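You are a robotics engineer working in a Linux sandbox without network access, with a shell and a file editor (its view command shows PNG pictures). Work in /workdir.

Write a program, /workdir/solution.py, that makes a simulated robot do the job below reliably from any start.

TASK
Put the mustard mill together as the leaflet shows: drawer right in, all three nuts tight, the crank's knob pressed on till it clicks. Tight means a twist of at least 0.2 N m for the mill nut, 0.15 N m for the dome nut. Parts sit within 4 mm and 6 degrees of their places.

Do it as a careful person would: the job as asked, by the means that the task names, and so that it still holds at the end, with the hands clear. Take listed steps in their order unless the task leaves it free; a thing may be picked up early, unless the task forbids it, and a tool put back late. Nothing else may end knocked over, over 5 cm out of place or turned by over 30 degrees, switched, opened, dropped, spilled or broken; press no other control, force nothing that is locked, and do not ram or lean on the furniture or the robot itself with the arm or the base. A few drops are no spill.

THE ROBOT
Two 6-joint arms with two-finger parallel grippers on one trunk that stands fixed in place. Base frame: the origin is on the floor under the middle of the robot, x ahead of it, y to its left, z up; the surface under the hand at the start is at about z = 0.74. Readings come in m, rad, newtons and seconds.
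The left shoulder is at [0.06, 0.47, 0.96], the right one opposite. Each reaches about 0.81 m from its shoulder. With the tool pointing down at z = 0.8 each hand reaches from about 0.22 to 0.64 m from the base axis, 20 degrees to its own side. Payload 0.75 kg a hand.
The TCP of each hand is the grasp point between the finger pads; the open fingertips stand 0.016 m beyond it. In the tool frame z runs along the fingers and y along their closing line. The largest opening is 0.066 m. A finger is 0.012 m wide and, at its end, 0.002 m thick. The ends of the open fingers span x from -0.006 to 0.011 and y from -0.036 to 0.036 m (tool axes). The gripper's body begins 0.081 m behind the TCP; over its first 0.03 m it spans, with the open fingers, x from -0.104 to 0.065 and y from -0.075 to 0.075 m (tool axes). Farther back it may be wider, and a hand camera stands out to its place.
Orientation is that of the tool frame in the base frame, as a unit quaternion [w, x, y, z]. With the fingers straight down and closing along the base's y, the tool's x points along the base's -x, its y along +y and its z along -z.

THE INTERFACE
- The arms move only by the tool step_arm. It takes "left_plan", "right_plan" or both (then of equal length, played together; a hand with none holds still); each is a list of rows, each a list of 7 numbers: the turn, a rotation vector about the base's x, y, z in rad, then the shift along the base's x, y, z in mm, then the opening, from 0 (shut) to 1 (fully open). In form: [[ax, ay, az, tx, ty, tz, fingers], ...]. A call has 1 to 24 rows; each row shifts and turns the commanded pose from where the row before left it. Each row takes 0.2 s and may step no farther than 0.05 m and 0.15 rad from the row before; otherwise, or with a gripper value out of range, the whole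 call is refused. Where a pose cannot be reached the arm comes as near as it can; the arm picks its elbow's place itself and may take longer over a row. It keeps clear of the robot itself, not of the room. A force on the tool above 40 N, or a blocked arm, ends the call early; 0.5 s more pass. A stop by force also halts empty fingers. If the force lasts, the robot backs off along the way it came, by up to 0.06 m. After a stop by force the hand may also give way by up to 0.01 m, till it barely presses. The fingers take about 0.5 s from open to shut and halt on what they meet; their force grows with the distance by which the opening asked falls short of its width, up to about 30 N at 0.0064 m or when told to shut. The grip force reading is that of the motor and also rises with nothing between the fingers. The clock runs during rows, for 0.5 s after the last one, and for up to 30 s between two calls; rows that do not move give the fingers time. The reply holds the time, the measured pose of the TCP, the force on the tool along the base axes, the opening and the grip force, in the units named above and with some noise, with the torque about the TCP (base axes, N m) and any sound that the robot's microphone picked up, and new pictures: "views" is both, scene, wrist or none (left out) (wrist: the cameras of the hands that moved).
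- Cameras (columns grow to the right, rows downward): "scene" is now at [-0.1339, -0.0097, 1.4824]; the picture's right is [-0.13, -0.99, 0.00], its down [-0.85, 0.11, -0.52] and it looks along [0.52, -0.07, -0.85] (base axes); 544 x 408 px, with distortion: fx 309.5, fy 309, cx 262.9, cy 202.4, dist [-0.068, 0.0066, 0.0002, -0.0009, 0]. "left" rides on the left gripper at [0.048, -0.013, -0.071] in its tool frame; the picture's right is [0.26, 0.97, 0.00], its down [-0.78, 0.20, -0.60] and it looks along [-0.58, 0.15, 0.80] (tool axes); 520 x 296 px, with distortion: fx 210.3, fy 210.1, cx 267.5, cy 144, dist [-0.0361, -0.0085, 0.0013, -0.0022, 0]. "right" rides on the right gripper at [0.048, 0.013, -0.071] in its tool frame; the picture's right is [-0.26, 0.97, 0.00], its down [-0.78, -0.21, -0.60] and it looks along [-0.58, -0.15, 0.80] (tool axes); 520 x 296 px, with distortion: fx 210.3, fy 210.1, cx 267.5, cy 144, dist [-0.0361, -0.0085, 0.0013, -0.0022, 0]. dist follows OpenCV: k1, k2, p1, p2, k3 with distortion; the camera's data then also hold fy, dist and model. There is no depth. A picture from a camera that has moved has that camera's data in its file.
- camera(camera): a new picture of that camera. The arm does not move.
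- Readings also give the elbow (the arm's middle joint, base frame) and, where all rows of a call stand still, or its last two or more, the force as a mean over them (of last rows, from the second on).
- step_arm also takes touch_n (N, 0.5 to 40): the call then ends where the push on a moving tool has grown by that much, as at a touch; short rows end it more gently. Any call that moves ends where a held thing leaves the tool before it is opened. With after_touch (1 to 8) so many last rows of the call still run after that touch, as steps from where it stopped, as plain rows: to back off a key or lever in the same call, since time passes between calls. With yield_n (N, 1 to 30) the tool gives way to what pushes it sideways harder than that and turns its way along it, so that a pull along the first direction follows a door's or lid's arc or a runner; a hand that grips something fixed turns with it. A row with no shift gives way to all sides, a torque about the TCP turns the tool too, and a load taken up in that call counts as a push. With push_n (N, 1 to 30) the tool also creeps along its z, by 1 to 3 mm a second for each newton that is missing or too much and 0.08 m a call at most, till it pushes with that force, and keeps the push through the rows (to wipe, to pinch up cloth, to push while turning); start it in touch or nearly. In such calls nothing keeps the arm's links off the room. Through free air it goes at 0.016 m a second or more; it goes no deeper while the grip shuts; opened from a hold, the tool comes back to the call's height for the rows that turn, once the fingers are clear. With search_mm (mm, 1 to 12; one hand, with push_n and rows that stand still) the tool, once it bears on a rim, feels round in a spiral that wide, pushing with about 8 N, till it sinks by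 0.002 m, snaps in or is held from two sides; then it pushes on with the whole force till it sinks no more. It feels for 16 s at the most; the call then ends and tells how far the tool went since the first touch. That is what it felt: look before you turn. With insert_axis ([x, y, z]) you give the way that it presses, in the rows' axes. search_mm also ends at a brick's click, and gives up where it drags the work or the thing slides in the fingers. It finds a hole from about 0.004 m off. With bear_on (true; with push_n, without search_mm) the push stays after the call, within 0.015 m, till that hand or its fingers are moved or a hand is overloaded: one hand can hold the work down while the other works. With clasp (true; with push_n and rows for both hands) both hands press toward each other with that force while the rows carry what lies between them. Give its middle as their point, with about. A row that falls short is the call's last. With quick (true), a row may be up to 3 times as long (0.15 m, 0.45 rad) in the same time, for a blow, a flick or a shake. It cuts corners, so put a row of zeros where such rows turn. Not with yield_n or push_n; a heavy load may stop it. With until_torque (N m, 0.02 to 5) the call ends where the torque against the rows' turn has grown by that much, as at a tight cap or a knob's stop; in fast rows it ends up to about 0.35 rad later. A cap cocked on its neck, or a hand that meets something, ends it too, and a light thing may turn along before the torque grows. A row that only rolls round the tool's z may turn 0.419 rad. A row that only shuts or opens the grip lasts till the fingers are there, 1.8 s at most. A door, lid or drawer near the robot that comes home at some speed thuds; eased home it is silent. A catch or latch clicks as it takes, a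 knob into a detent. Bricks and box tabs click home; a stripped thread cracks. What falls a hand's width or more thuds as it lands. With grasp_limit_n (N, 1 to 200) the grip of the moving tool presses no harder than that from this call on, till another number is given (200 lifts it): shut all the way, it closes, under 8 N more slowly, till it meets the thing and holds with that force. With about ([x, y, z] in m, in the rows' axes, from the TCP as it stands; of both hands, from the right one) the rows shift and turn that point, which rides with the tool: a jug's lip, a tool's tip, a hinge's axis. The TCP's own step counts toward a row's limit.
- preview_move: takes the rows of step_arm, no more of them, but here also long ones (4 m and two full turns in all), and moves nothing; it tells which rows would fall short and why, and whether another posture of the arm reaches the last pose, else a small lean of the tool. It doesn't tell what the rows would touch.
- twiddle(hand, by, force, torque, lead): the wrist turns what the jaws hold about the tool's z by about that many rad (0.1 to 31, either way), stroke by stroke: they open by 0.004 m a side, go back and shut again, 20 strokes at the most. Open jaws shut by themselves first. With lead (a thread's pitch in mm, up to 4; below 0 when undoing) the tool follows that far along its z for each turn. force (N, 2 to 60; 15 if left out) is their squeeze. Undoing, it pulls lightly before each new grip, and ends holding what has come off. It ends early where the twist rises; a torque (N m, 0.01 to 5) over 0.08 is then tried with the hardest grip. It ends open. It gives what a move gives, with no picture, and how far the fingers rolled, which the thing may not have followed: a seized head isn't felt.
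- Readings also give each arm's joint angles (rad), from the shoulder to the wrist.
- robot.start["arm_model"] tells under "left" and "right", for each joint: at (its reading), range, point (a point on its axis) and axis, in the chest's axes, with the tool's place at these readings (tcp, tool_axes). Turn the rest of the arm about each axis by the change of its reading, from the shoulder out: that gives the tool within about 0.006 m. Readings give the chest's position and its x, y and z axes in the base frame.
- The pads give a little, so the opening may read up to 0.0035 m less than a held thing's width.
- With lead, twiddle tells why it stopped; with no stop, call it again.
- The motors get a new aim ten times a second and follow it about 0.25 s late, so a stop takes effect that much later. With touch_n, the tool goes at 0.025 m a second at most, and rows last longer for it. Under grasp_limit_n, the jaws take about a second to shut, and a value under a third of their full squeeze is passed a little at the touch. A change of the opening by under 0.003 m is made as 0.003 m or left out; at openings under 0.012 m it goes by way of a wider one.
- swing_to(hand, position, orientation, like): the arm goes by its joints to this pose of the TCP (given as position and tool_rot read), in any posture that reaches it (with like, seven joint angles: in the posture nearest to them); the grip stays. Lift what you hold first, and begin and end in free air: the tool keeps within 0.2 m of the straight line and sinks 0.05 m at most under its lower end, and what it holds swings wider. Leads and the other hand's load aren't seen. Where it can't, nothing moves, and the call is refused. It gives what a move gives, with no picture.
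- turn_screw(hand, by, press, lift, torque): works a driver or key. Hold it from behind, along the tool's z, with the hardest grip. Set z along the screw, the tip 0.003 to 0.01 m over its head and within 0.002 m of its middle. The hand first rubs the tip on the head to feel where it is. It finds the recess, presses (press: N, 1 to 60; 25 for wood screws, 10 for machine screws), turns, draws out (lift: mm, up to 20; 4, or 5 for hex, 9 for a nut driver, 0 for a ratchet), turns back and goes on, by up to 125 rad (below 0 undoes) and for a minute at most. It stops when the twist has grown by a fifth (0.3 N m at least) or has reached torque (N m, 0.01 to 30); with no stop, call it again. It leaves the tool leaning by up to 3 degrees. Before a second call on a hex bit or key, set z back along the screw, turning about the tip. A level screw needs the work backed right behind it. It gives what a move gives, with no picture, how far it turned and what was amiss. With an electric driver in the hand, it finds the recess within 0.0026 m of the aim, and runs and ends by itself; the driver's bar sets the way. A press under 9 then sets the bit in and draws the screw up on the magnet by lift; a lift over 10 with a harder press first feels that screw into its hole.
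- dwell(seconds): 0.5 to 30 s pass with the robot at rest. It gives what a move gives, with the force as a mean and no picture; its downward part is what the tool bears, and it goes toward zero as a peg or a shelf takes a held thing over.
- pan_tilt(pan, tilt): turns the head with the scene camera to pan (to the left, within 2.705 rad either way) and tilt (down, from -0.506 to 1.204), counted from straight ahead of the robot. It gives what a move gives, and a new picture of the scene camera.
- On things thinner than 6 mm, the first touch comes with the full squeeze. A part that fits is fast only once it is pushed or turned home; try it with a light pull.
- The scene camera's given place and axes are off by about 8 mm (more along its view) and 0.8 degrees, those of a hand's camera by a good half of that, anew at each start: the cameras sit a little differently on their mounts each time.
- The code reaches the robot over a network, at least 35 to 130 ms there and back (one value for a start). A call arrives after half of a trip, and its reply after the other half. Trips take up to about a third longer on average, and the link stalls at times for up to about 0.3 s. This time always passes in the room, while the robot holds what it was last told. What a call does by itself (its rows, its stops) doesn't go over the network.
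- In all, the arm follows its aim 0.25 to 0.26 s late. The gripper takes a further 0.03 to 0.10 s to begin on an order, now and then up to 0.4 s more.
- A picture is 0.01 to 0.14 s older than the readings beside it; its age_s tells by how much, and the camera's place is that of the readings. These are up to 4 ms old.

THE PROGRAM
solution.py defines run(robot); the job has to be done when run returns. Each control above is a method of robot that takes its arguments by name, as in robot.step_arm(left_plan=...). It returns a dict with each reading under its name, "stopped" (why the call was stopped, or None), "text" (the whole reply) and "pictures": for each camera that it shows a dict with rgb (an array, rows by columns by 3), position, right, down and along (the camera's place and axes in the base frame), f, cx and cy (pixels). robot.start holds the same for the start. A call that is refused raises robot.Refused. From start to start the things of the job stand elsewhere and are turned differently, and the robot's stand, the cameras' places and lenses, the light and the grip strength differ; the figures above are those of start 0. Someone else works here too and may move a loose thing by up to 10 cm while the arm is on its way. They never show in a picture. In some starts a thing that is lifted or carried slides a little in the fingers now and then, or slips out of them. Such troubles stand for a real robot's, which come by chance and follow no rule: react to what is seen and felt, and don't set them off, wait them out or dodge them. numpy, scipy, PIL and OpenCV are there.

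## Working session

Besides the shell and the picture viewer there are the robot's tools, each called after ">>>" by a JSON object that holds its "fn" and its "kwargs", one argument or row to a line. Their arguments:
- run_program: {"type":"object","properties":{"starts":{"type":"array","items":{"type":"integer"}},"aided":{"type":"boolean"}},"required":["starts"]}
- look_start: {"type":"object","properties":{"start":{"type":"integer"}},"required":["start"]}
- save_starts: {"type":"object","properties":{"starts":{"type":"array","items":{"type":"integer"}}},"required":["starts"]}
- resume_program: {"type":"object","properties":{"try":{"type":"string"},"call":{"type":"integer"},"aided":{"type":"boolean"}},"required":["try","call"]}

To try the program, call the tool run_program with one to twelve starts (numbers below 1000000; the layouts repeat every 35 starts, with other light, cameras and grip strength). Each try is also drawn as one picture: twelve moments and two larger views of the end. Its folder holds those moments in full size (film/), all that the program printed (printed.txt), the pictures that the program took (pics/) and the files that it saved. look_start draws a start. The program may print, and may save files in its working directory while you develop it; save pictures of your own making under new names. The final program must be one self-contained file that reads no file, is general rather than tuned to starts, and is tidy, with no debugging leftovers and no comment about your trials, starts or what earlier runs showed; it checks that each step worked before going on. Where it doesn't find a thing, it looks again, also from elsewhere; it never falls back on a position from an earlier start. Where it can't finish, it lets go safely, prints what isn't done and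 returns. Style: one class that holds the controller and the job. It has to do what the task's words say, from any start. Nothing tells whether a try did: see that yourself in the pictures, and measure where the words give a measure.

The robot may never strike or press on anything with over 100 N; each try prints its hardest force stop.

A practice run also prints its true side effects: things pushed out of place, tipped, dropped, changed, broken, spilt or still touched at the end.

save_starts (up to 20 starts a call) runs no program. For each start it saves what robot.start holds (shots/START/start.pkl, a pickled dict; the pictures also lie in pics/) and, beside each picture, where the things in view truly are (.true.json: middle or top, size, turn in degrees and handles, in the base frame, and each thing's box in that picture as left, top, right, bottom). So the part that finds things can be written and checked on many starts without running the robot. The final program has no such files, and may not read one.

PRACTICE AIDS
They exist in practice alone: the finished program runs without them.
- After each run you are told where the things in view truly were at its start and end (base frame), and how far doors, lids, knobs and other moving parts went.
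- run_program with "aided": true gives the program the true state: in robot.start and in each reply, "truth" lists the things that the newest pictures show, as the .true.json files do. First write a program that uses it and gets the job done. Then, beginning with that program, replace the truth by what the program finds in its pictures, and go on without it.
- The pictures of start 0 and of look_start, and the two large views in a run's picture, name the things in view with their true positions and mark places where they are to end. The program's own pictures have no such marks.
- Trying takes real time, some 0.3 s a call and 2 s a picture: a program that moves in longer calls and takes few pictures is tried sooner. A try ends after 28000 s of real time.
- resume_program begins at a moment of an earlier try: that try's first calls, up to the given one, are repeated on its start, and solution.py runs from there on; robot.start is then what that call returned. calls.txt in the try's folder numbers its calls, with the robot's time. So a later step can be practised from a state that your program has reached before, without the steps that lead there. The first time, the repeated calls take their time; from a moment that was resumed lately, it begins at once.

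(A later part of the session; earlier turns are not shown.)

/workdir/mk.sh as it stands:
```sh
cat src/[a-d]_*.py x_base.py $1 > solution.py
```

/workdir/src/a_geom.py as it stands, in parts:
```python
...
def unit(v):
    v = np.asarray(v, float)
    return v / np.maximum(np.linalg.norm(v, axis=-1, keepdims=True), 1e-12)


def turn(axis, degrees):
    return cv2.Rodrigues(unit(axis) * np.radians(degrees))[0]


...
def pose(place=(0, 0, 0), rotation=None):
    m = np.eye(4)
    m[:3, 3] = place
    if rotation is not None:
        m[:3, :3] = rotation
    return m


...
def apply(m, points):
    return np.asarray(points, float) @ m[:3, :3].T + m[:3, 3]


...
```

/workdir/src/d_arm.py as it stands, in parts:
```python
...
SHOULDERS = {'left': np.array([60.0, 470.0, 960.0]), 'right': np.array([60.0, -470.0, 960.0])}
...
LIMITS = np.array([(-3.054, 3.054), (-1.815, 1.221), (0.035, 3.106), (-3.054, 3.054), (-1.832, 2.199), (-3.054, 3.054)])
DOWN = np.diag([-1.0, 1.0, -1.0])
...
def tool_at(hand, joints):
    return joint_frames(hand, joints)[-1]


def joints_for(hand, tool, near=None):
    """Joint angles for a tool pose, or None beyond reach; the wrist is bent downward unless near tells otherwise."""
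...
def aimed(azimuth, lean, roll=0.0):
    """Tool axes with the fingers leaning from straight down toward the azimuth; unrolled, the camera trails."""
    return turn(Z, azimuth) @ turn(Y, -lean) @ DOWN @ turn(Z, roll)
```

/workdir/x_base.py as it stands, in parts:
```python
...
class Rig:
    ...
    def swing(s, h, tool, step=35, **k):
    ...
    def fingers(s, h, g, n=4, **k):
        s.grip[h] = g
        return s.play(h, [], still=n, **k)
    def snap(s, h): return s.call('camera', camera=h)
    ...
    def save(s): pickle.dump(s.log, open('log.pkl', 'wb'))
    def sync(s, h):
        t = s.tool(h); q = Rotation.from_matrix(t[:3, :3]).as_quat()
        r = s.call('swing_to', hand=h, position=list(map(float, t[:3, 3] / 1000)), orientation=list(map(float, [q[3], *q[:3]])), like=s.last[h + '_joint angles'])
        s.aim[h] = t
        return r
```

View /workdir/start0/pics/000_scene.png

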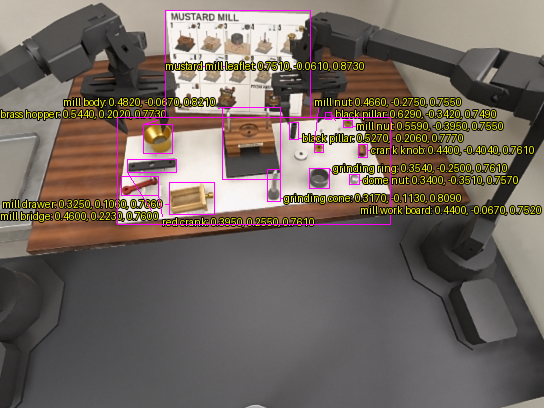

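```bash
cd /workdir && python3 mont.py 005 9 41 5 0.75 left; ls runs/005_start0 runs/005_start0/pics | head -150 | tr '\n' ' '; cat shots/0/pics/000_scene.true.json | head -60
```

```text
16
runs/005_start0: calls.txt film film.png log.pkl pics printed.txt solution.py  runs/005_start0/pics: 000_left.json 000_left.png 000_right.json 000_right.png 000_scene.json 000_scene.png 002_left.json 002_left.png 004_left.json 004_left.png 009_left.json 009_left.png 010_left.json 010_left.png 012_left.json 012_left.png 014_left.json 014_left.png 018_left.json 018_left.png 019_left.json 019_left.png 021_left.json 021_left.png 023_left.json 023_left.png 027_left.json 027_left.png 028_left.json 028_left.png 030_left.json 030_left.png 032_left.json 032_left.png 036_left.json 036_left.png 037_left.json 037_left.png 039_left.json 039_left.png 041_left.json 041_left.png 047_right.json 047_right.png 049_right.json 049_right.png 050_right.json 050_right.png 052_right.json 052_right.png 055_right.json 055_right.png 059_right.json 059_right.png 061_right.json 061_right.png 062_right.json 062_right.png 066_right.json 066_right.png 067_right.json 067_right.png 069_right.json 069_right.png 070_right.json 070_right.png 074_right.json 074_right.png 075_right.json 075_right.png 077_right.json 077_right.png 078_right.json 078_right.png 082_right.json 082_right.png 083_right.json 083_right.png 085_right.json 085_right.png 086_right.json 086_right.png 090_right.json 090_right.png 091_right.json 091_right.png 092_right.json 092_right.png 094_right.json 094_right.png 096_right.json 096_right.png 096_scene.json 096_scene.png 097_right.json 097_right.png 097_scene.json 097_scene.png 098_right.json 098_right.png 098_scene.json 098_scene.png 099_right.json 099_right.png 099_scene.json 099_scene.png 100_right.json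 100_right.png 100_scene.json 100_scene.png {"time_s": 0.0, "things": [{"name": "mill drawer", "centre": [0.325, 0.106, 0.766], "size": [0.07, 0.116, 0.036], "yaw": 4.0, "tilt": 0, "foot_top_z": [0.748, 0.784], "box": [169, 182, 214, 214]}, {"name": "grinding ring", "centre": [0.354, -0.25, 0.761], "size": [0.054, 0.054, 0.026], "yaw": 8.0, "tilt": 0, "foot_top_z": [0.748, 0.774], "box": [309, 168, 329, 188]}, {"name": "grinding cone", "centre": [0.317, -0.113, 0.809], "size": [0.035, 0.035, 0.123], "yaw": -1.0, "tilt": 0, "foot_top_z": [0.748, 0.871], "box": [267, 169, 280, 201]}, {"name": "brass hopper", "centre": [0.544, 0.202, 0.773], "size": [0.083, 0.083, 0.05], "yaw": 117.0, "tilt": 0, "foot_top_z": [0.748, 0.798], "box": [143, 124, 172, 153]}, {"name": "black pillar", "centre": [0.527, -0.206, 0.777], "size": [0.018, 0.018, 0.058], "yaw": -92.0, "tilt": 0, "foot_top_z": [0.748, 0.806], "box": [289, 122, 298, 139]}, {"name": "black pillar", "centre": [0.629, -0.342, 0.749], "size": [0.018, 0.018, 0.058], "yaw": -90.0, "tilt": 90, "foot_top_z": [0.736, 0.761], "box": [325, 112, 331, 119]}, {"name": "mill bridge", "centre": [0.46, 0.223, 0.76], "size": [0.136, 0.026, 0.01], "yaw": -90.0, "tilt": 0, "foot_top_z": [0.755, 0.765], "box": [127, 159, 176, 172]}, {"name": "red crank", "centre": [0.395, 0.255, 0.761], "size": [0.101, 0.028, 0.026], "yaw": -73.0, "tilt": 0, "foot_top_z": [0.748, 0.774], "box": [121, 176, 158, 195]}, {"name": "mill nut", "centre": [0.466, -0.275, 0.755], "size": [0.026, 0.026, 0.014], "yaw": -166.0, "tilt": 0, "foot_top_z": [0.748, 0.762], "box": [314, 144, 323, 152]}, {"name": "mill nut", "centre": [0.559, -0.395, 0.755], "size": [0.026, 0.026, 0.014], "yaw": -13.0, "tilt": 0, "foot_top_z": [0.748, 0.762], "box": [343, 120, 352, 127]}, {"name":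 "dome nut", "centre": [0.34, -0.351, 0.757], "size": [0.026, 0.026, 0.019], "yaw": -31.0, "tilt": 0, "foot_top_z": [0.748, 0.767], "box": [349, 174, 359, 184]}, {"name": "crank knob", "centre": [0.44, -0.404, 0.761], "size": [0.026, 0.026, 0.034], "yaw": 72.0, "tilt": 90, "foot_top_z": [0.748, 0.774], "box": [358, 144, 367, 157]}, {"name": "mill body", "centre": [0.482, -0.067, 0.821], "size": [0.156, 0.18, 0.146], "yaw": -90.0, "tilt": 0, "foot_top_z": [0.748, 0.894], "box": [222, 107, 280, 179]}, {"name": "mill work board", "centre": [0.44, -0.067, 0.752], "size": [0.76, 0.31, 0.024], "yaw": -90.0, "tilt": 0, "foot_top_z": [0.74, 0.764], "box": [117, 117, 390, 224]}, {"name": "mustard mill leaflet", "centre": [0.751, -0.061, 0.873], "size": [0.42, 0.193, 0.265], "yaw": -100.0, "tilt": 0, "foot_top_z": [0.74, 1.005], "box": [165, 10, 310, 117]}]}
```

View /workdir/pics/m.png

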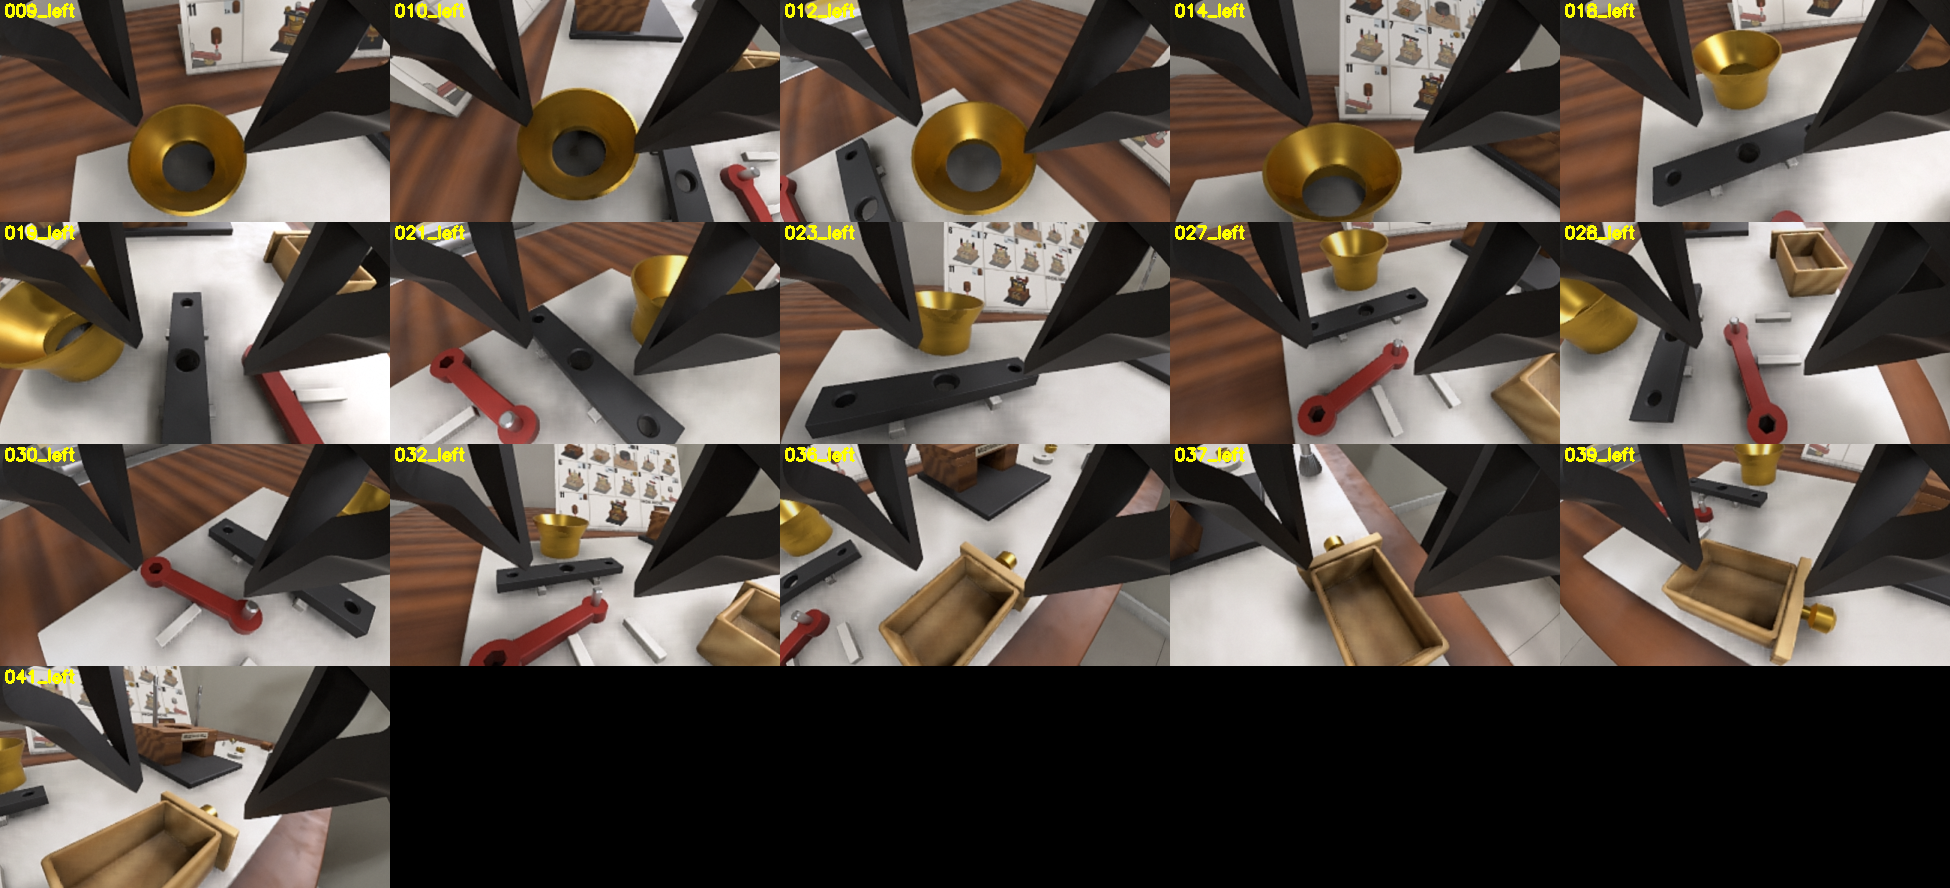

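```bash
cd /workdir && python3 mont.py 005 47 100 5 0.75 right
```

```text
29
```

View /workdir/pics/m.png

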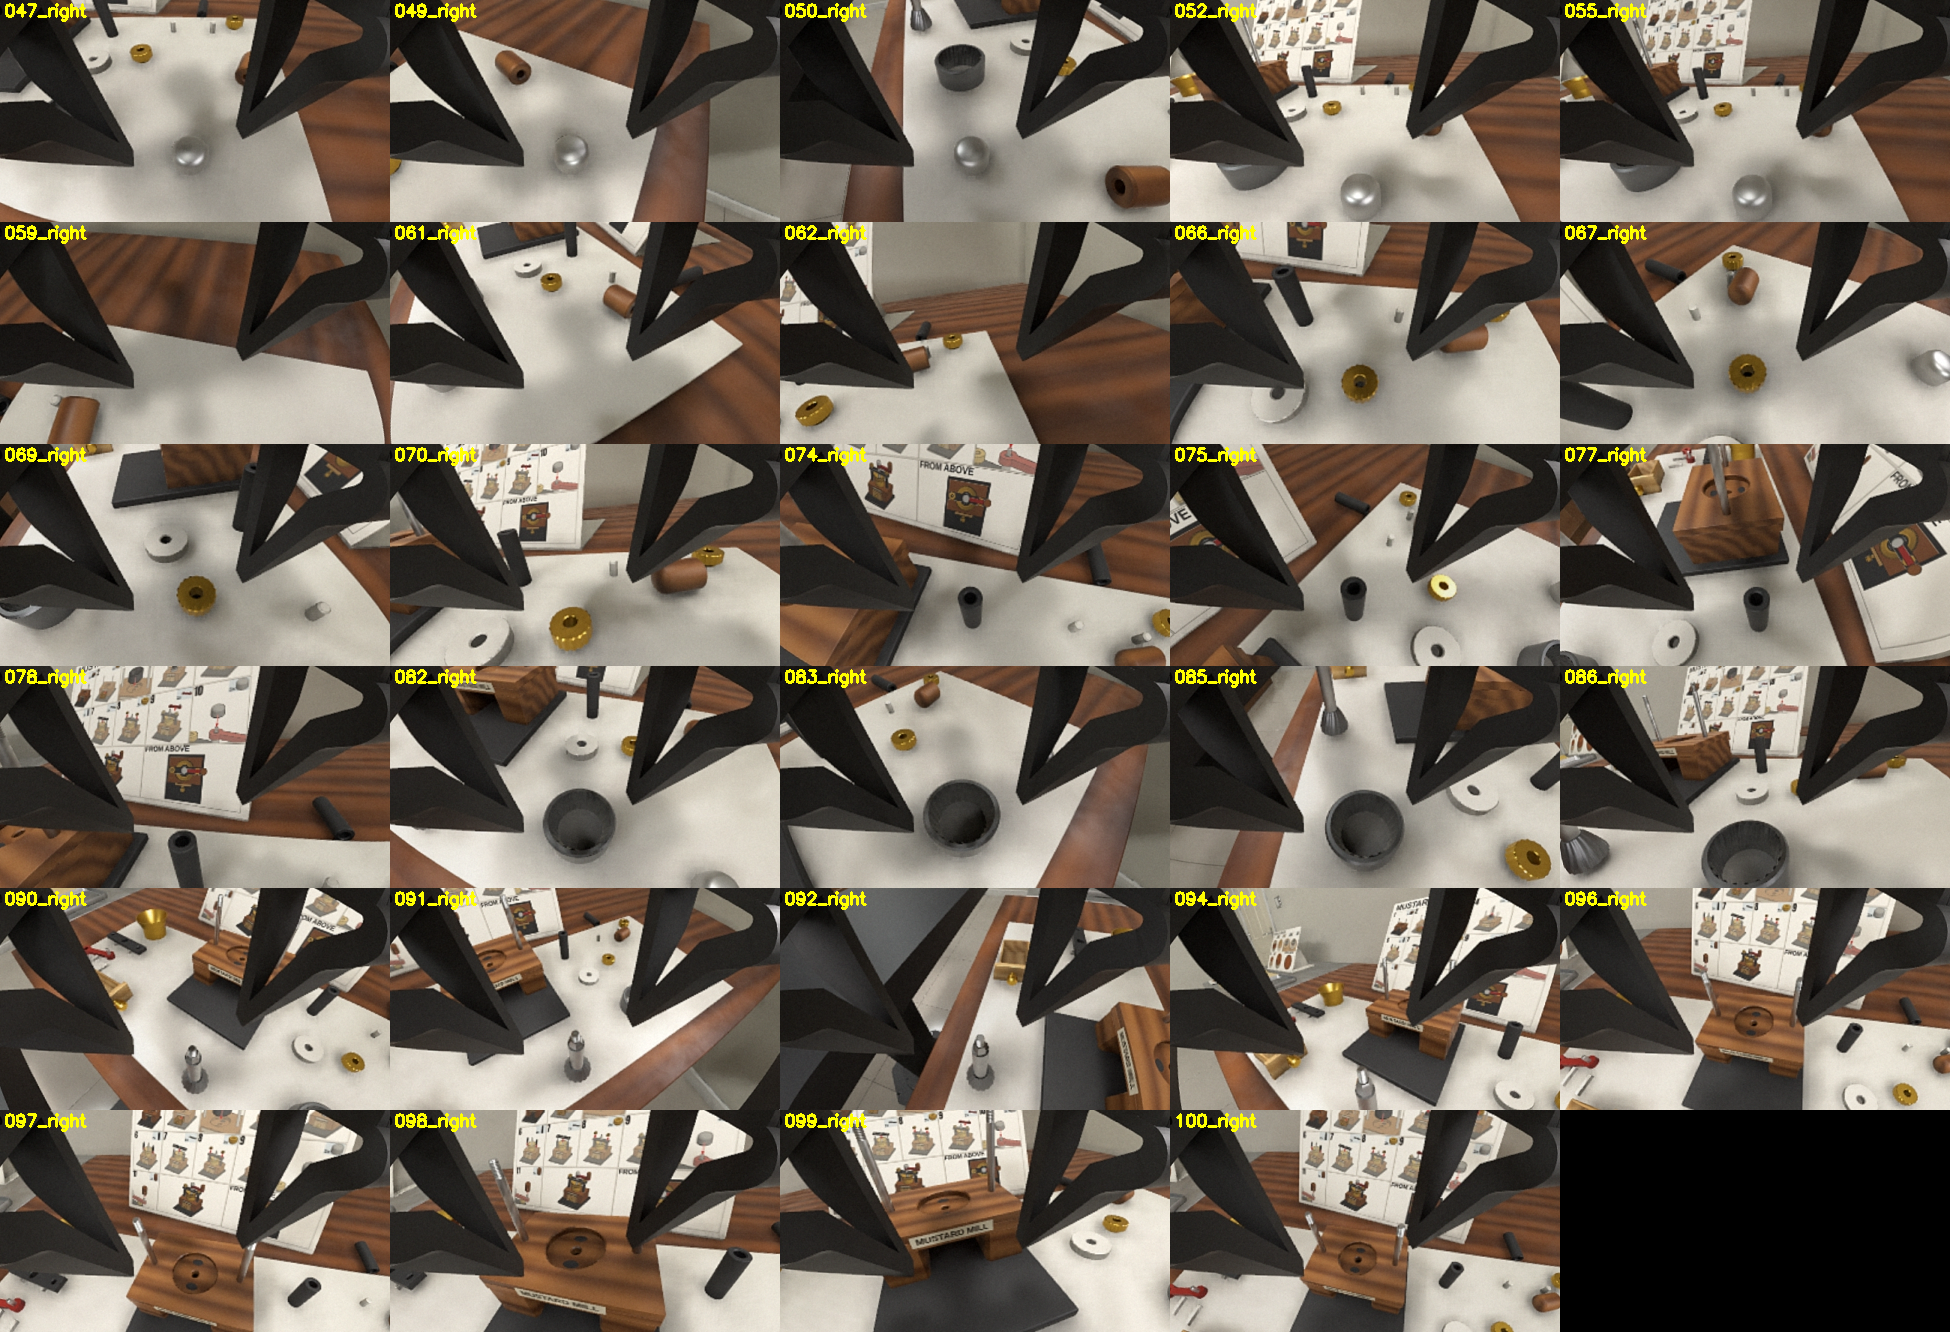

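```bash
cd /workdir && cat runs/008_start0/solution.py | tail -40; python3 mont.py 008 1 200 4 0.95; cat runs/008_start0/printed.txt | head -30
```

```text
        print(len(s.log) - 1, tag, h, 'cmd', p, 'err mm', np.round((pp - p) * 1000, 1), 'deg', np.round(np.degrees(rvec(RR @ R.T)), 1), 'F', s.last[h + '_force'], 'q', s.last[h+'_joint angles'], 'ik', np.round(q, 2), 't', s.last['clock'])
        for key in r:
            if 'reach' in key: print('   ', key, r[key])
        return r
    def roll(s, h, deg):
        z = s.pose(h)[1][:, 2]; n = int(np.ceil(abs(deg) / 8))
        return s.rows(h, [list(z * np.radians(deg) / n) + [0, 0, 0, s.grip[h]]] * n)
    def cam_go(s, h, target, dist, R, **k):
        sg = 1 if h == 'right' else -1
        c = np.array([0.048, 0.013 * sg, -0.071]); a = np.array([-0.58, -0.15 * sg, 0.80])
        return s.go(h, np.array(target) - R @ (c + a * dist), R, **k)
    def snap(s, h):
        return s.call('camera', camera=h)
    def fingers(s, h, g, n=4, **k):
        s.grip[h] = g
        return s.rows(h, [[0]*6 + [g]] * n, **k)
    def save(s): pickle.dump(s.log, open('log.pkl', 'wb'))
def run(robot):
    x = X(robot)
    t0 = time.time()
    x.go('left', [0.3, 0.3, 1.0], DOWN)
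    x.go('right', [0.36, -0.08, 0.97], ori(0, 0))
    x.cam_go('left', [0.36, -0.08, 1.04], 0.26, ori(-90, 50), views='both')
    x.cam_go('left', [0.36, -0.08, 1.0], 0.2, ori(-90, 50), views='both')
    x.fingers('right', 0.3); x.snap('left')
    x.fingers('right', 1)
    x.go('right', [0.36, -0.08, 0.97], ori(45, 0)); x.snap('left')
    x.go('right', [0.36, -0.08, 0.97], ori(90, 0)); x.snap('left')
    x.go('right', [0.36, -0.08, 0.97], ori(135, 0)); x.snap('left')
    x.go('right', [0.36, -0.08, 0.97], ori(180, 0)); x.snap('left'); x.snap('scene')
    x.go('left', [0.3, 0.3, 1.0], DOWN)
    x.go('right', [0.40, -0.33, 0.9], ori(180, -33)); x.snap('scene')
    for g in (1, 0.75, 0.5, 0.25, 0):
        x.fingers('right', g); x.snap('right'); print(x.last['right_gripper_width'])
    x.fingers('right', 1)
    x.go('right', [0.45, -0.15, 0.96], ori(215, -33), views='both')
    for p in ([0.51, -0.067, 0.96], [0.51, -0.067, 0.92], [0.51, -0.122, 0.92], [0.51, -0.012, 0.92], [0.46, -0.067, 0.92]):
        x.go('right', p, ori(220, -33), views='both')
    print(time.time() - t0)
    x.save()
28
1  left cmd [0.3 0.3 1. ] err mm [-0.5 -0.6  3.4] deg [-0.1  0.  -0.2] F [7.5, -6.6, 2.9] q [0.618, -0.194, 0.0, 1.976, 0.002, 1.36, 0.613] ik [ 0.62 -0.19  0.    1.98 -0.    1.35  0.62] t 2.1
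2  right cmd [ 0.36 -0.08  0.97] err mm [ 0.1 -2.   0.2] deg [-0.2  0.1  0.2] F [-8.7, -12.9, -2.7] q [0.913, 0.487, 0.0, 1.176, -0.002, 1.484, 0.909] ik [0.92 0.49 0.   1.17 0.   1.48 0.92] t 3.9
3  left cmd [0.334  0.091  1.0493] err mm [-4.2  1.8 -5.8] deg [ 0.6  1.9 -0.4] F [-9.0, 5.9, -3.0] q [0.688, 0.03, 0.0, 1.827, 0.885, 0.895, -1.318] ik [ 0.69  0.02  0.    1.82  0.88  0.87 -1.32] t 7.8
4  left cmd [0.343  0.0319 1.0051] err mm [5.4 2.5 0.2] deg [0.1 0.1 0.1] F [-6.9, 8.3, -1.3] q [0.775, 0.218, 0.0, 1.714, 0.927, 0.756, -1.349] ik [ 0.79  0.21  0.    1.72  0.93  0.74 -1.34] t 9.4
8  right cmd [ 0.36 -0.08  0.97] err mm [-2.6 -0.5  0.2] deg [-0.   1.  -0.2] F [-5.4, -7.5, -1.4] q [0.913, 0.489, 0.0, 1.173, 0.014, 1.491, 0.129] ik [ 0.92  0.49  0.    1.17 -0.    1.48  0.13] t 15.2
10  right cmd [ 0.36 -0.08  0.97] err mm [-1.4  1.4 -1. ] deg [0.2 1.5 0. ] F [-7.6, -9.8, -2.4] q [0.911, 0.499, 0.0, 1.161, 0.021, 1.496, -0.663] ik [ 0.92  0.49  0.    1.17  0.    1.48 -0.66] t 17.6
12  right cmd [ 0.36 -0.08  0.97] err mm [ 1.6  1.3 -1.1] deg [0.5 0.9 0.2] F [-4.8, -3.4, -1.4] q [0.908, 0.499, 0.0, 1.161, 0.017, 1.485, -1.454] ik [ 0.92  0.49  0.    1.17 -0.    1.48 -1.44] t 20.0
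14  right cmd [ 0.36 -0.08  0.97] err mm [ 1.  -1.2 -1.7] deg [-0.1  1.1 -0.3] F [-0.7, 0.1, -1.9] q [0.906, 0.499, 0.0, 1.162, 0.016, 1.494, -2.232] ik [ 0.92  0.49  0.    1.17  0.    1.48 -2.23] t 22.4
17  left cmd [0.3 0.3 1. ] err mm [-2.1 -4.2  2.6] deg [ 1.3 -0.1 -1.7] F [2.8, -3.2, 0.0] q [0.646, -0.183, 0.0, 1.967, -0.019, 1.37, 0.62] ik [ 0.62 -0.19  0.    1.98 -0.    1.35  0.62] t 26.5
18  right cmd [ 0.4  -0.33  0.9 ] err mm [-1.   0.4  4.3] deg [0.1 0.2 1.3] F [7.8, 4.0, -1.1] q [0.538, -0.073, 0.0, 2.335, -0.654, 0.452, -2.094] ik [ 0.54 -0.06  0.    2.34 -0.7   0.45 -2.02] t 29.2
0.066
0.05
0.033
0.016
0.0
31  right cmd [ 0.45 -0.15  0.96] err mm [ 0.7 -3.1 -2.5] deg [ 0.3  0.7 -0.1] F [-7.5, -5.9, -0.9] q [0.696, 0.202, 0.0, 1.766, -0.066, 0.604, -3.009] ik [ 0.71  0.2   0.    1.76 -0.09  0.61 -2.98] t 41.1
32  right cmd [ 0.51  -0.067  0.96 ] err mm [-2.4  1.7 -2.8] deg [-0.  -0.2 -0.5] F [-10.8, -9.3, -2.0] q [0.747, 0.524, 0.0, 1.267, -0.051, 0.773, -3.058] ik [ 0.74  0.52  0.    1.25 -0.03  0.79 -3.09] t 42.8
33  right cmd [ 0.51  -0.067  0.92 ] err mm [-0.2  3.7 34.1] deg [ 0.3 -0.6 -0.6] F [0.2, 0.0, 3.7] q [0.747, 0.532, 0.0, 1.267, -0.051, 0.756, -3.058] ik [ 0.74  0.56  0.    1.33 -0.03  0.68 -3.08] t 43.6
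    right hand out of reach, approached as far as the arm can row 1 (row 1: joint 6 at its end (1 is at the shoulder); short by 0.009 m and 0.017 rad)
34  right cmd [ 0.51  -0.122  0.92 ] err mm [-5.1 53.5 16.7] deg [-0.7  0.  -0.4] F [8.9, 9.1, 0.2] q [0.747, 0.532, 0.0, 1.321, -0.056, 0.721, -3.058] ik [0.65 0.45 0.   1.52 0.05 0.6  3.06] t 44.4
    right hand out of reach, approached as far as the arm can row 1 (row 1: joint 6 at its end (1 is at the shoulder); short by 0.01 m and 0.017 rad)
35  right cmd [ 0.51  -0.012  0.92 ] err mm [ 0.4 -5.2  4. ] deg [-0.3 -0.5 -0.1] F [-9.5, -9.9, -0.5] q [0.81, 0.689, 0.0, 1.093, -0.099, 0.787, -2.983] ik [ 0.81  0.71  0.    1.07 -0.09  0.79 -2.98] t 45.7
36  right cmd [ 0.46  -0.067  0.92 ] err mm [ 1.4  2.5 -7.7] deg [-0.4  0.4  0.4] F [10.6, 10.5, -1.2] q [0.81, 0.469, 0.0, 1.511, -0.101, 0.599, -2.971] ik [ 0.81  0.45  0.    1.53 -0.11  0.6  -2.96] t 47.2
44.03578305244446
```

View /workdir/pics/m.png

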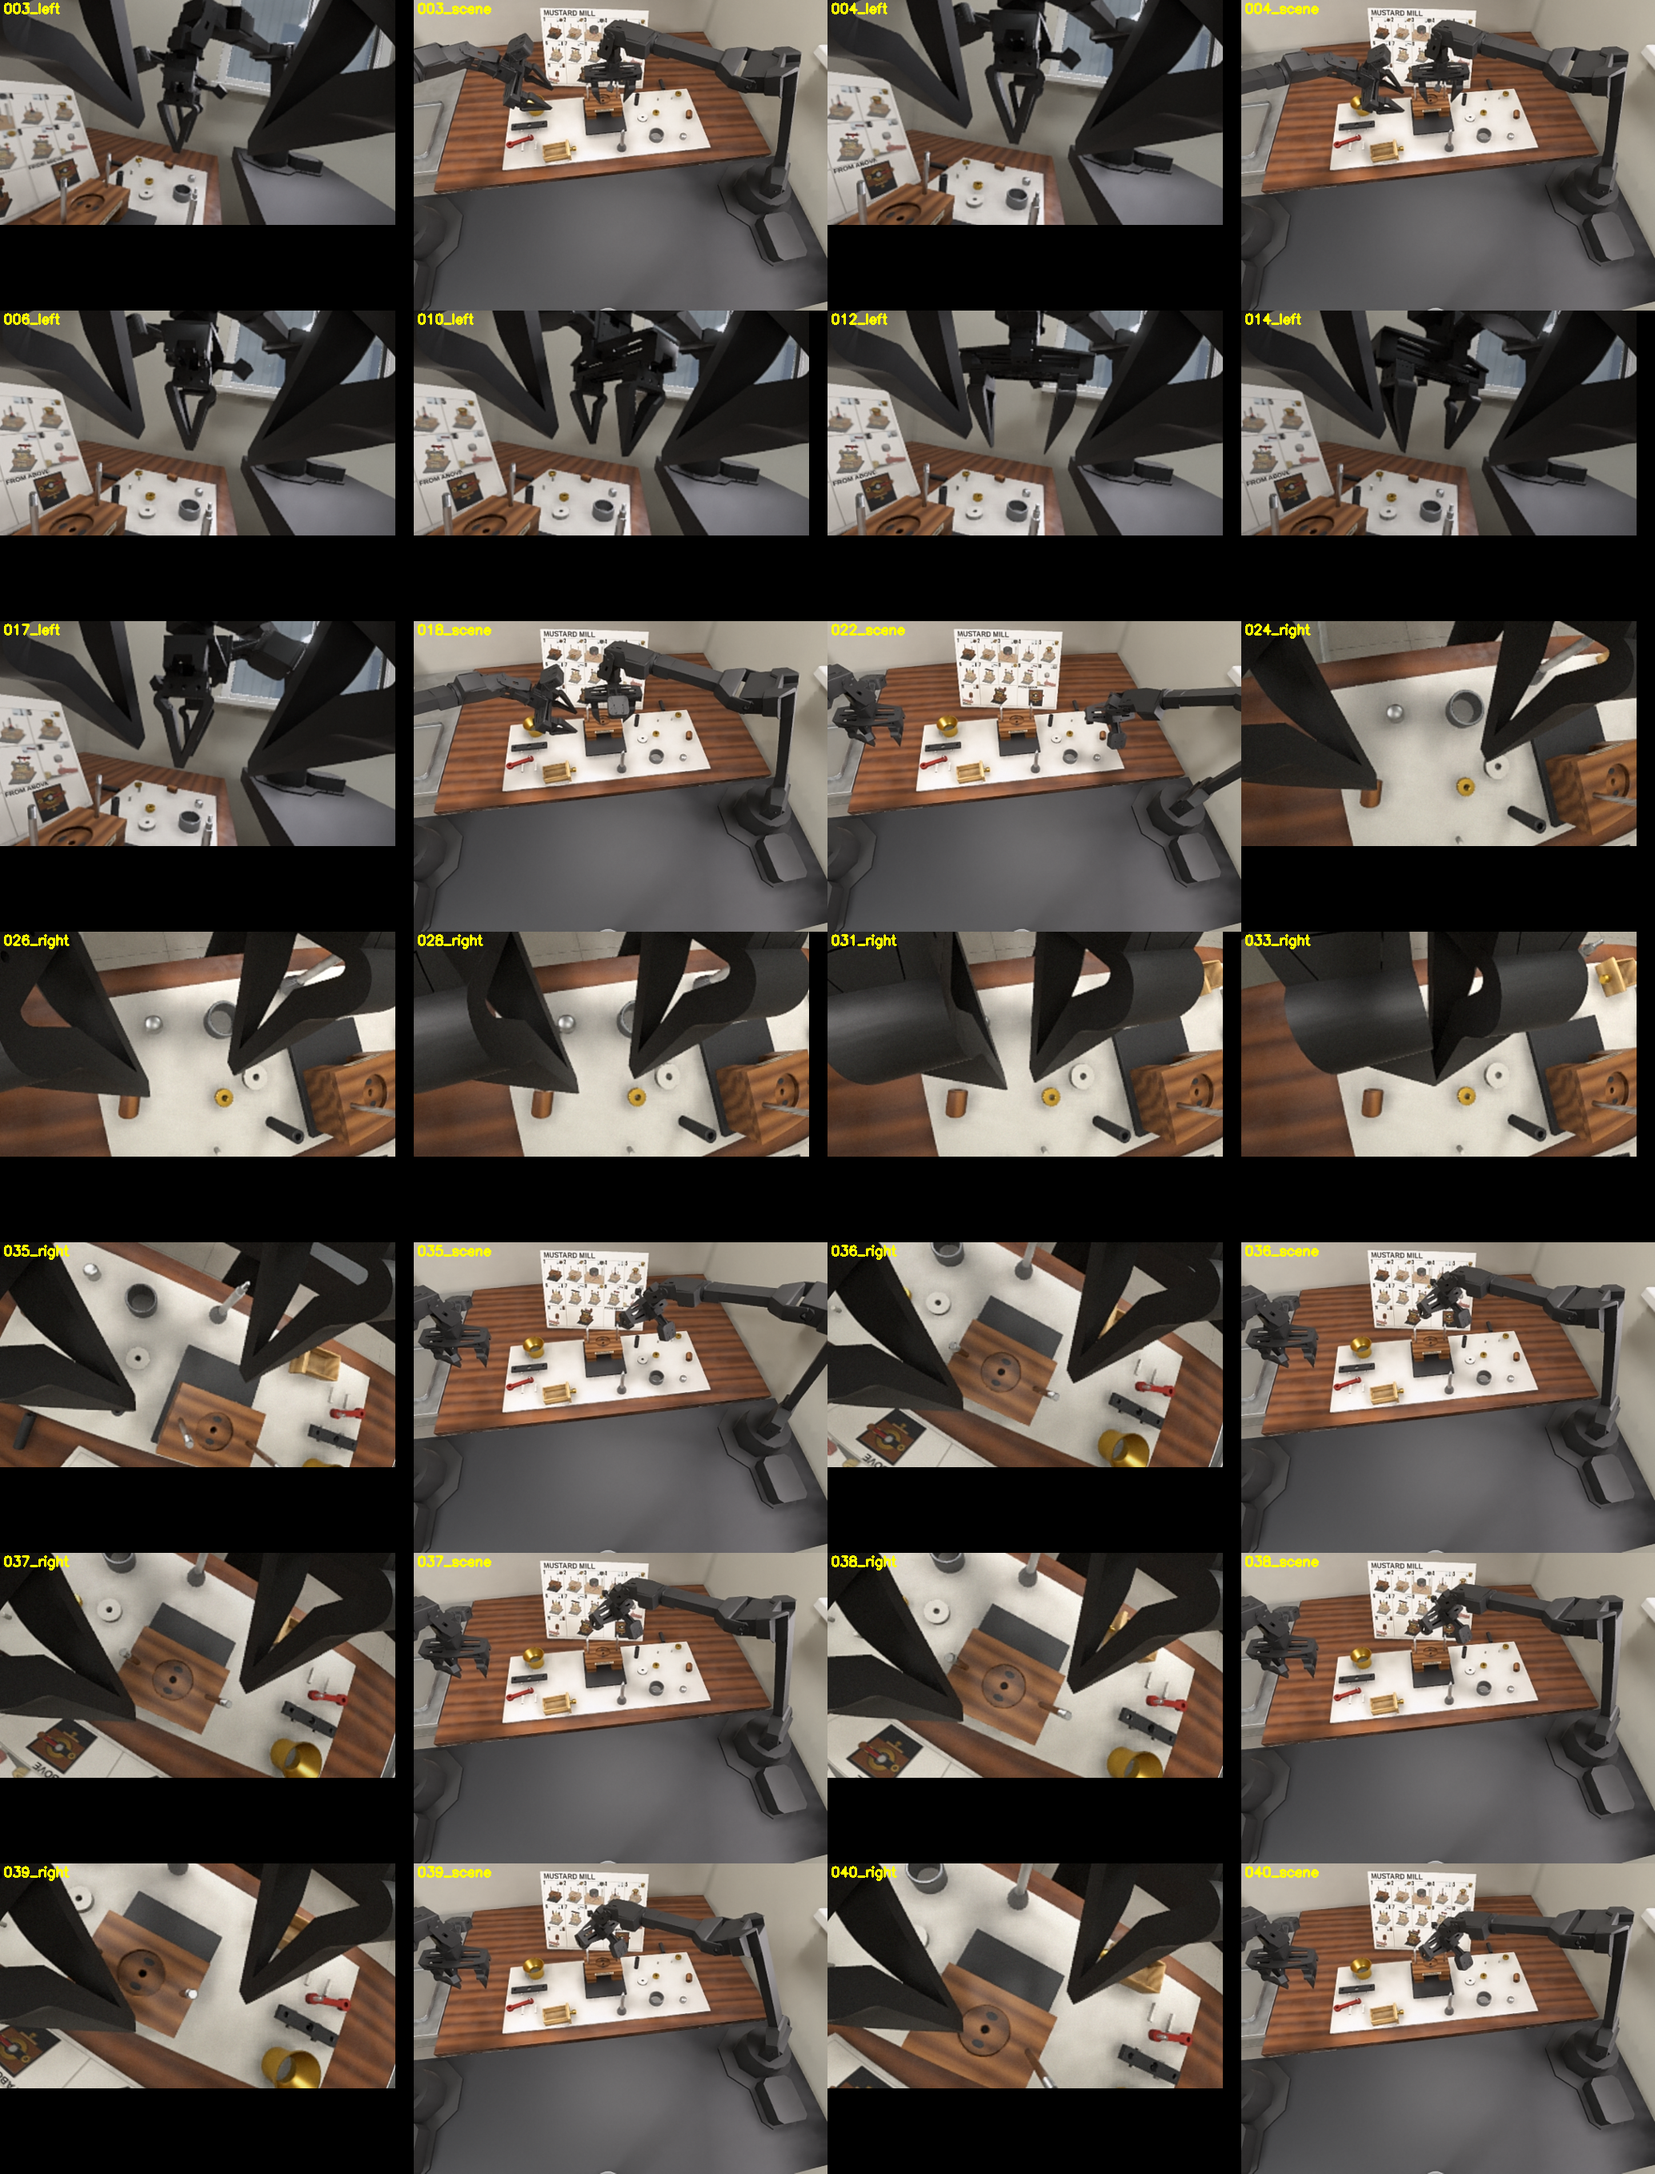

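```bash
cd /workdir && cat > e2.py <<'EOF'
def hull_points():
    pts = []
    for sg in (1, -1):
        for z, x0, x1, t in ((16, -6, 11, 3), (0, -10, 14, 8), (-20, -18, 20, 14), (-50, -32, 34, 27), (-80, -25, 25, 27)):
            for x in np.linspace(x0, x1, 3):
                for y in (33, 33 + t): pts.append((x, sg * y, z))
    for z in (-81, -111):
        for x in (-25, 0, 25):
            for y in (-75, -40, 0, 40, 75): pts.append((x, y, z))
        for x in (-104, -70, 65):
            for y in (-25, 0, 25): pts.append((x, y, z))
    pts += [(60, 0, -65), (60, 25, -65), (60, -25, -65)]
    return np.array(pts, float)
HULL = hull_points()
def clearance(T, things):
    P = apply(T, HULL); d = (P[:, 2] - 748).min()
    for o in things:
        if 'board' in o['name']: continue
        s = np.array(o['size']) * 1000
        if o['tilt'] > 40: s = np.array([s.max(), s.max(), s.min()])
        if 'leaflet' in o['name']: s = s * (1, 1, 1.1)
        L = np.abs((P - np.array(o['centre']) * 1000) @ turn(Z, o['yaw'])) - s / 2
        d = min(d, (np.linalg.norm(np.maximum(L, 0), axis=1) + np.minimum(L.max(1), 0)).min())
    d = min(d, (P[:, 0] - 230 + np.maximum(P[:, 2] - 900, 0)).min())
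    return d
def feasible(h, T):
    q = joints_for(h, T)
    return q is not None and (q > LIMITS[:, 0] + .12).all() and (q < LIMITS[:, 1] - .12).all() and q[2] > 0.5 and q[4] > 0.3 and abs(q[3]) < 1.5
def run(robot):
    x = Rig(robot); rng = np.random.default_rng(1)
    things = {(o['name'], tuple(o['centre'])): o for o in robot.start['truth']}; things = list(things.values())
    body = [o for o in things if o['name'] == 'mill body'][0]; axis = np.array(body['centre']) * 1000 + (28, 0, 0)
    for h in SHOULDERS: x.sync(h)
    def park(h):
        sg = 1 if h == 'left' else -1
        go(h, pose((300, sg * 400, 1000), DOWN))
    def go(h, T, **k):
        q0 = joints_for(h, x.aim[h], x.q(h)); q1 = joints_for(h, T)
        if min(clearance(tool_at(h, q0 + (q1 - q0) * s), things) for s in np.linspace(0, 1, 15)) < 18:
            for up in (40, 80, 120, 160):
                a = pose(Z * up) @ x.aim[h]; b = pose(Z * up) @ T
                qa, qb = joints_for(h, a), joints_for(h, b)
                if qa is None or qb is None: return None
                if min(clearance(tool_at(h, qa + (qb - qa) * s), things) for s in np.linspace(0, 1, 15)) > 18: break
            else: return None
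            x.swing(h, a); x.swing(h, b)
        return x.swing(h, T, still=1, **k)
    def views(h, target, n, dist, tag, lean=(-25, 48), cl=25):
        sg = 1 if h == 'right' else -1
        c = np.array([48, 13 * sg, -71]); a = unit(np.array([0, 0, 25]) - c); out = []
        for _ in range(4000):
            R = aimed(rng.uniform(-180, 180), rng.uniform(*lean)) @ turn(X, rng.uniform(-8, 8))
            T = pose(target - R @ (c + a * rng.uniform(*dist)), R)
            if (R @ a)[2] < -0.15 and feasible(h, T) and clearance(T, things) > cl: out.append(T)
            if len(out) == n: break
        out.sort(key=lambda T: joints_for(h, T)[5])
        for T in out:
            r = go(h, T, views='wrist')
            if r: r['tag'] = tag
    park('left'); park('right')
    for h in ('right', 'left'):
        sg = 1 if h == 'left' else -1
        for lift in (830, 850, 870, 900):
            T = pose((axis[0] - 110, axis[1] + sg * 260, lift), aimed(-sg * 90, -10))
            if feasible(h, T) and clearance(T, things) > 20: break
        go(h, T)
        for g in (0.0, 0.25, 0.5, 0.75, 1):
            x.fingers(h, g, 5); x.snap(h)['tag'] = 'fingers'
        views(h, np.array([*axis[:2], 810]), 16, (150, 330), 'body')
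        mine = [o for o in things if o['size'][0] < 0.15 and (o['centre'][1] * 1000 - axis[1]) * sg > 0]
        for o in mine:
            views(h, np.array(o['centre']) * 1000, 4, (100, 150 + max(o['size']) * 400), o['name'], cl=18)
        park(h)
    x.log = [(n, k, {a: b for a, b in r.items() if a != 'text'}) for n, k, r in x.log]
    x.save()
EOF
sh mk.sh e2.py && python3 -c "import solution"
```

```text
(no output)
```

>>> {"fn": "run_program", "kwargs": {
  "starts": [2,4,7,20],
  "aided": true
}}

```text
start 2: the program ran to its end; ended at 312 s after 153 calls; force stops 0; side effects: none; picture: runs/011_start2/film.png
truly, at the start (base frame, m): mill drawer middle [0.333, 0.064, 0.766], turned -17.0 degrees; grinding ring middle [0.32, -0.259, 0.761], turned -144.0 degrees; grinding cone middle [0.582, -0.463, 0.809], turned 24.0 degrees; brass hopper middle [0.539, 0.059, 0.773], turned 174.0 degrees; black pillar middle [0.563, -0.4, 0.777], turned -3.0 degrees; black pillar middle [0.689, -0.361, 0.769], turned 140.0 degrees; mill bridge middle [0.46, 0.173, 0.76], turned -90.0 degrees; red crank middle [0.329, 0.183, 0.766], turned 13.0 degrees; mill nut middle [0.486, -0.314, 0.755], turned 44.0 degrees; mill nut middle [0.468, -0.458, 0.755], turned 171.0 degrees; dome nut middle [0.409, -0.344, 0.757], turned -18.0 degrees; crank knob middle [0.349, -0.401, 0.761], turned 75.0 degrees; mill work board middle [0.44, -0.117, 0.752], turned -90.0 degrees; mill body middle [0.482, -0.117, 0.821], turned -90.0 degrees
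truly, at the end (base frame, m): mill drawer middle [0.333, 0.064, 0.766], turned -17.0 degrees; grinding ring middle [0.32, -0.259, 0.761], turned -144.0 degrees; grinding cone middle [0.582, -0.463, 0.809], turned 24.0 degrees; brass hopper middle [0.539, 0.059, 0.773], turned 174.0 degrees; black pillar middle [0.563, -0.4, 0.777], turned -3.0 degrees; black pillar middle [0.689, -0.361, 0.769], turned 140.0 degrees; mill bridge middle [0.46, 0.173, 0.76], turned -90.0 degrees; red crank middle [0.329, 0.183, 0.766], turned 13.0 degrees; mill nut middle [0.486, -0.314, 0.755], turned 44.0 degrees; mill nut middle [0.468, -0.458, 0.755], turned 171.0 degrees; dome nut middle [0.409, -0.344, 0.757], turned -18.0 degrees; crank knob middle [0.349, -0.401, 0.761], turned 75.0 degrees; mill work board middle [0.44, -0.117, 0.752], turned -90.0 degrees; mill body middle [0.482, -0.117, 0.821], turned -90.0 degrees; steel tray middle [0.51, 0.655, 0.751], turned -90.0 degrees

start 4: the program ran to its end; ended at 316 s after 159 calls; force stops 0; side effects: none; picture: runs/011_start4/film.png
truly, at the start (base frame, m): mill drawer middle [0.414, 0.133, 0.766], turned -90.0 degrees; grinding ring middle [0.376, -0.18, 0.761], turned -64.0 degrees; grinding cone middle [0.371, -0.066, 0.809], turned -7.0 degrees; brass hopper middle [0.599, 0.148, 0.773], turned -94.0 degrees; black pillar middle [0.616, -0.249, 0.777], turned -176.0 degrees; black pillar middle [0.6, -0.172, 0.777], turned -165.0 degrees; mill bridge middle [0.51, 0.273, 0.76], turned -90.0 degrees; red crank middle [0.36, 0.263, 0.761], turned -117.0 degrees; mill nut middle [0.51, -0.252, 0.755], turned -90.0 degrees; mill nut middle [0.542, -0.369, 0.755], turned -83.0 degrees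; dome nut middle [0.459, -0.244, 0.757], turned -10.0 degrees; crank knob middle [0.373, -0.282, 0.761], turned -84.0 degrees; mill work board middle [0.49, -0.017, 0.752], turned -90.0 degrees; mill body middle [0.532, -0.017, 0.821], turned -90.0 degrees
truly, at the end (base frame, m): mill drawer middle [0.414, 0.133, 0.766], turned -90.0 degrees; grinding ring middle [0.376, -0.18, 0.761], turned -64.0 degrees; grinding cone middle [0.371, -0.066, 0.809], turned -7.0 degrees; brass hopper middle [0.599, 0.148, 0.773], turned -94.0 degrees; black pillar middle [0.616, -0.249, 0.777], turned -176.0 degrees; black pillar middle [0.6, -0.172, 0.777], turned -165.0 degrees; mill bridge middle [0.51, 0.273, 0.76], turned -90.0 degrees; red crank middle [0.36, 0.263, 0.761], turned -117.0 degrees; mill nut middle [0.51, -0.252, 0.755], turned -90.0 degrees; mill nut middle [0.542, -0.369, 0.755], turned -83.0 degrees; dome nut middle [0.459, -0.244, 0.757], turned -10.0 degrees; crank knob middle [0.373, -0.282, 0.761], turned -84.0 degrees

start 7: the program ran to its end; ended at 277 s after 143 calls; force stops 0; side effects: none; picture: runs/011_start7/film.png
truly, at the start (base frame, m): mill drawer middle [0.371, 0.156, 0.766], turned 102.0 degrees; grinding ring middle [0.337, 0.015, 0.761], turned -114.0 degrees; grinding cone middle [0.499, -0.156, 0.809], turned -124.0 degrees; brass hopper middle [0.544, 0.16, 0.773], turned 115.0 degrees; black pillar middle [0.569, -0.169, 0.777], turned 162.0 degrees; black pillar middle [0.593, -0.279, 0.777], turned -25.0 degrees; mill bridge middle [0.46, 0.273, 0.76], turned -90.0 degrees; red crank middle [0.351, 0.325, 0.761], turned 33.0 degrees; mill nut middle [0.484, -0.257, 0.755], turned 169.0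 degrees; mill nut middle [0.467, -0.365, 0.755], turned 131.0 degrees; dome nut middle [0.296, -0.227, 0.757], turned 114.0 degrees; crank knob middle [0.437, -0.305, 0.761], turned 6.0 degrees; mill work board middle [0.44, -0.017, 0.752], turned -90.0 degrees; mill body middle [0.482, -0.017, 0.821], turned -90.0 degrees; mustard mill leaflet middle [0.748, -0.011, 0.873], turned -83.0 degrees
truly, at the end (base frame, m): mill drawer middle [0.371, 0.156, 0.766], turned 102.0 degrees; grinding ring middle [0.337, 0.015, 0.761], turned -114.0 degrees; grinding cone middle [0.499, -0.156, 0.809], turned -124.0 degrees; brass hopper middle [0.544, 0.16, 0.773], turned 115.0 degrees; black pillar middle [0.569, -0.169, 0.777], turned 162.0 degrees; black pillar middle [0.593, -0.279, 0.777], turned -25.0 degrees; mill bridge middle [0.46, 0.273, 0.76], turned -90.0 degrees; red crank middle [0.351, 0.325, 0.761], turned 33.0 degrees; mill nut middle [0.484, -0.257, 0.755], turned 169.0 degrees; mill nut middle [0.467, -0.365, 0.755], turned 131.0 degrees; dome nut middle [0.296, -0.227, 0.757], turned 114.0 degrees; crank knob middle [0.437, -0.305, 0.761], turned 6.0 degrees

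start 20: the program ran to its end; ended at 272 s after 143 calls; force stops 0; side effects: none; picture: runs/011_start20/film.png
truly, at the start (base frame, m): mill drawer middle [0.271, -0.023, 0.766], turned 93.0 degrees; grinding ring middle [0.221, -0.146, 0.761], turned 176.0 degrees; grinding cone middle [0.221, -0.272, 0.809], turned 109.0 degrees; brass hopper middle [0.437, 0.014, 0.773], turned 166.0 degrees; black pillar middle [0.457, -0.348, 0.777], turned 69.0 degrees; black pillar middle [0.48, -0.429, 0.777], turned 65.0 degrees; mill bridge middle [0.36, 0.123, 0.76], turned -90.0 degrees; red crank middle [0.292, 0.18, 0.765], turned -109.0 degrees; mill nut middle [0.391, -0.395, 0.755], turned -111.0 degrees; mill nut middle [0.383, -0.48, 0.755], turned -140.0 degrees; dome nut middle [0.307, -0.401, 0.757], turned 99.0 degrees; crank knob middle [0.269, -0.494, 0.761], turned -26.0 degrees; mill body middle [0.382, -0.167, 0.821], turned -90.0 degrees; mill work board middle [0.34, -0.167, 0.752], turned -90.0 degrees; mustard mill leaflet middle [0.637, -0.126, 0.873], turned -87.0 degrees
truly, at the end (base frame, m): mill drawer middle [0.271, -0.023, 0.766], turned 93.0 degrees; grinding ring middle [0.221, -0.146, 0.761], turned 176.0 degrees; grinding cone middle [0.221, -0.272, 0.809], turned 109.0 degrees; brass hopper middle [0.437, 0.014, 0.773], turned 166.0 degrees; black pillar middle [0.457, -0.348, 0.777], turned 69.0 degrees; black pillar middle [0.48, -0.429, 0.777], turned 65.0 degrees; mill bridge middle [0.36, 0.123, 0.76], turned -90.0 degrees; red crank middle [0.292, 0.18, 0.765], turned -109.0 degrees; mill nut middle [0.391, -0.395, 0.755], turned -111.0 degrees; mill nut middle [0.383, -0.48, 0.755], turned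 -140.0 degrees; dome nut middle [0.307, -0.401, 0.757], turned 99.0 degrees; crank knob middle [0.269, -0.494, 0.761], turned -26.0 degrees; mill body middle [0.382, -0.167, 0.821], turned -90.0 degrees; steel tray middle [0.41, 0.605, 0.751], turned -90.0 degrees; mill work board middle [0.34, -0.167, 0.752], turned -90.0 degrees
```

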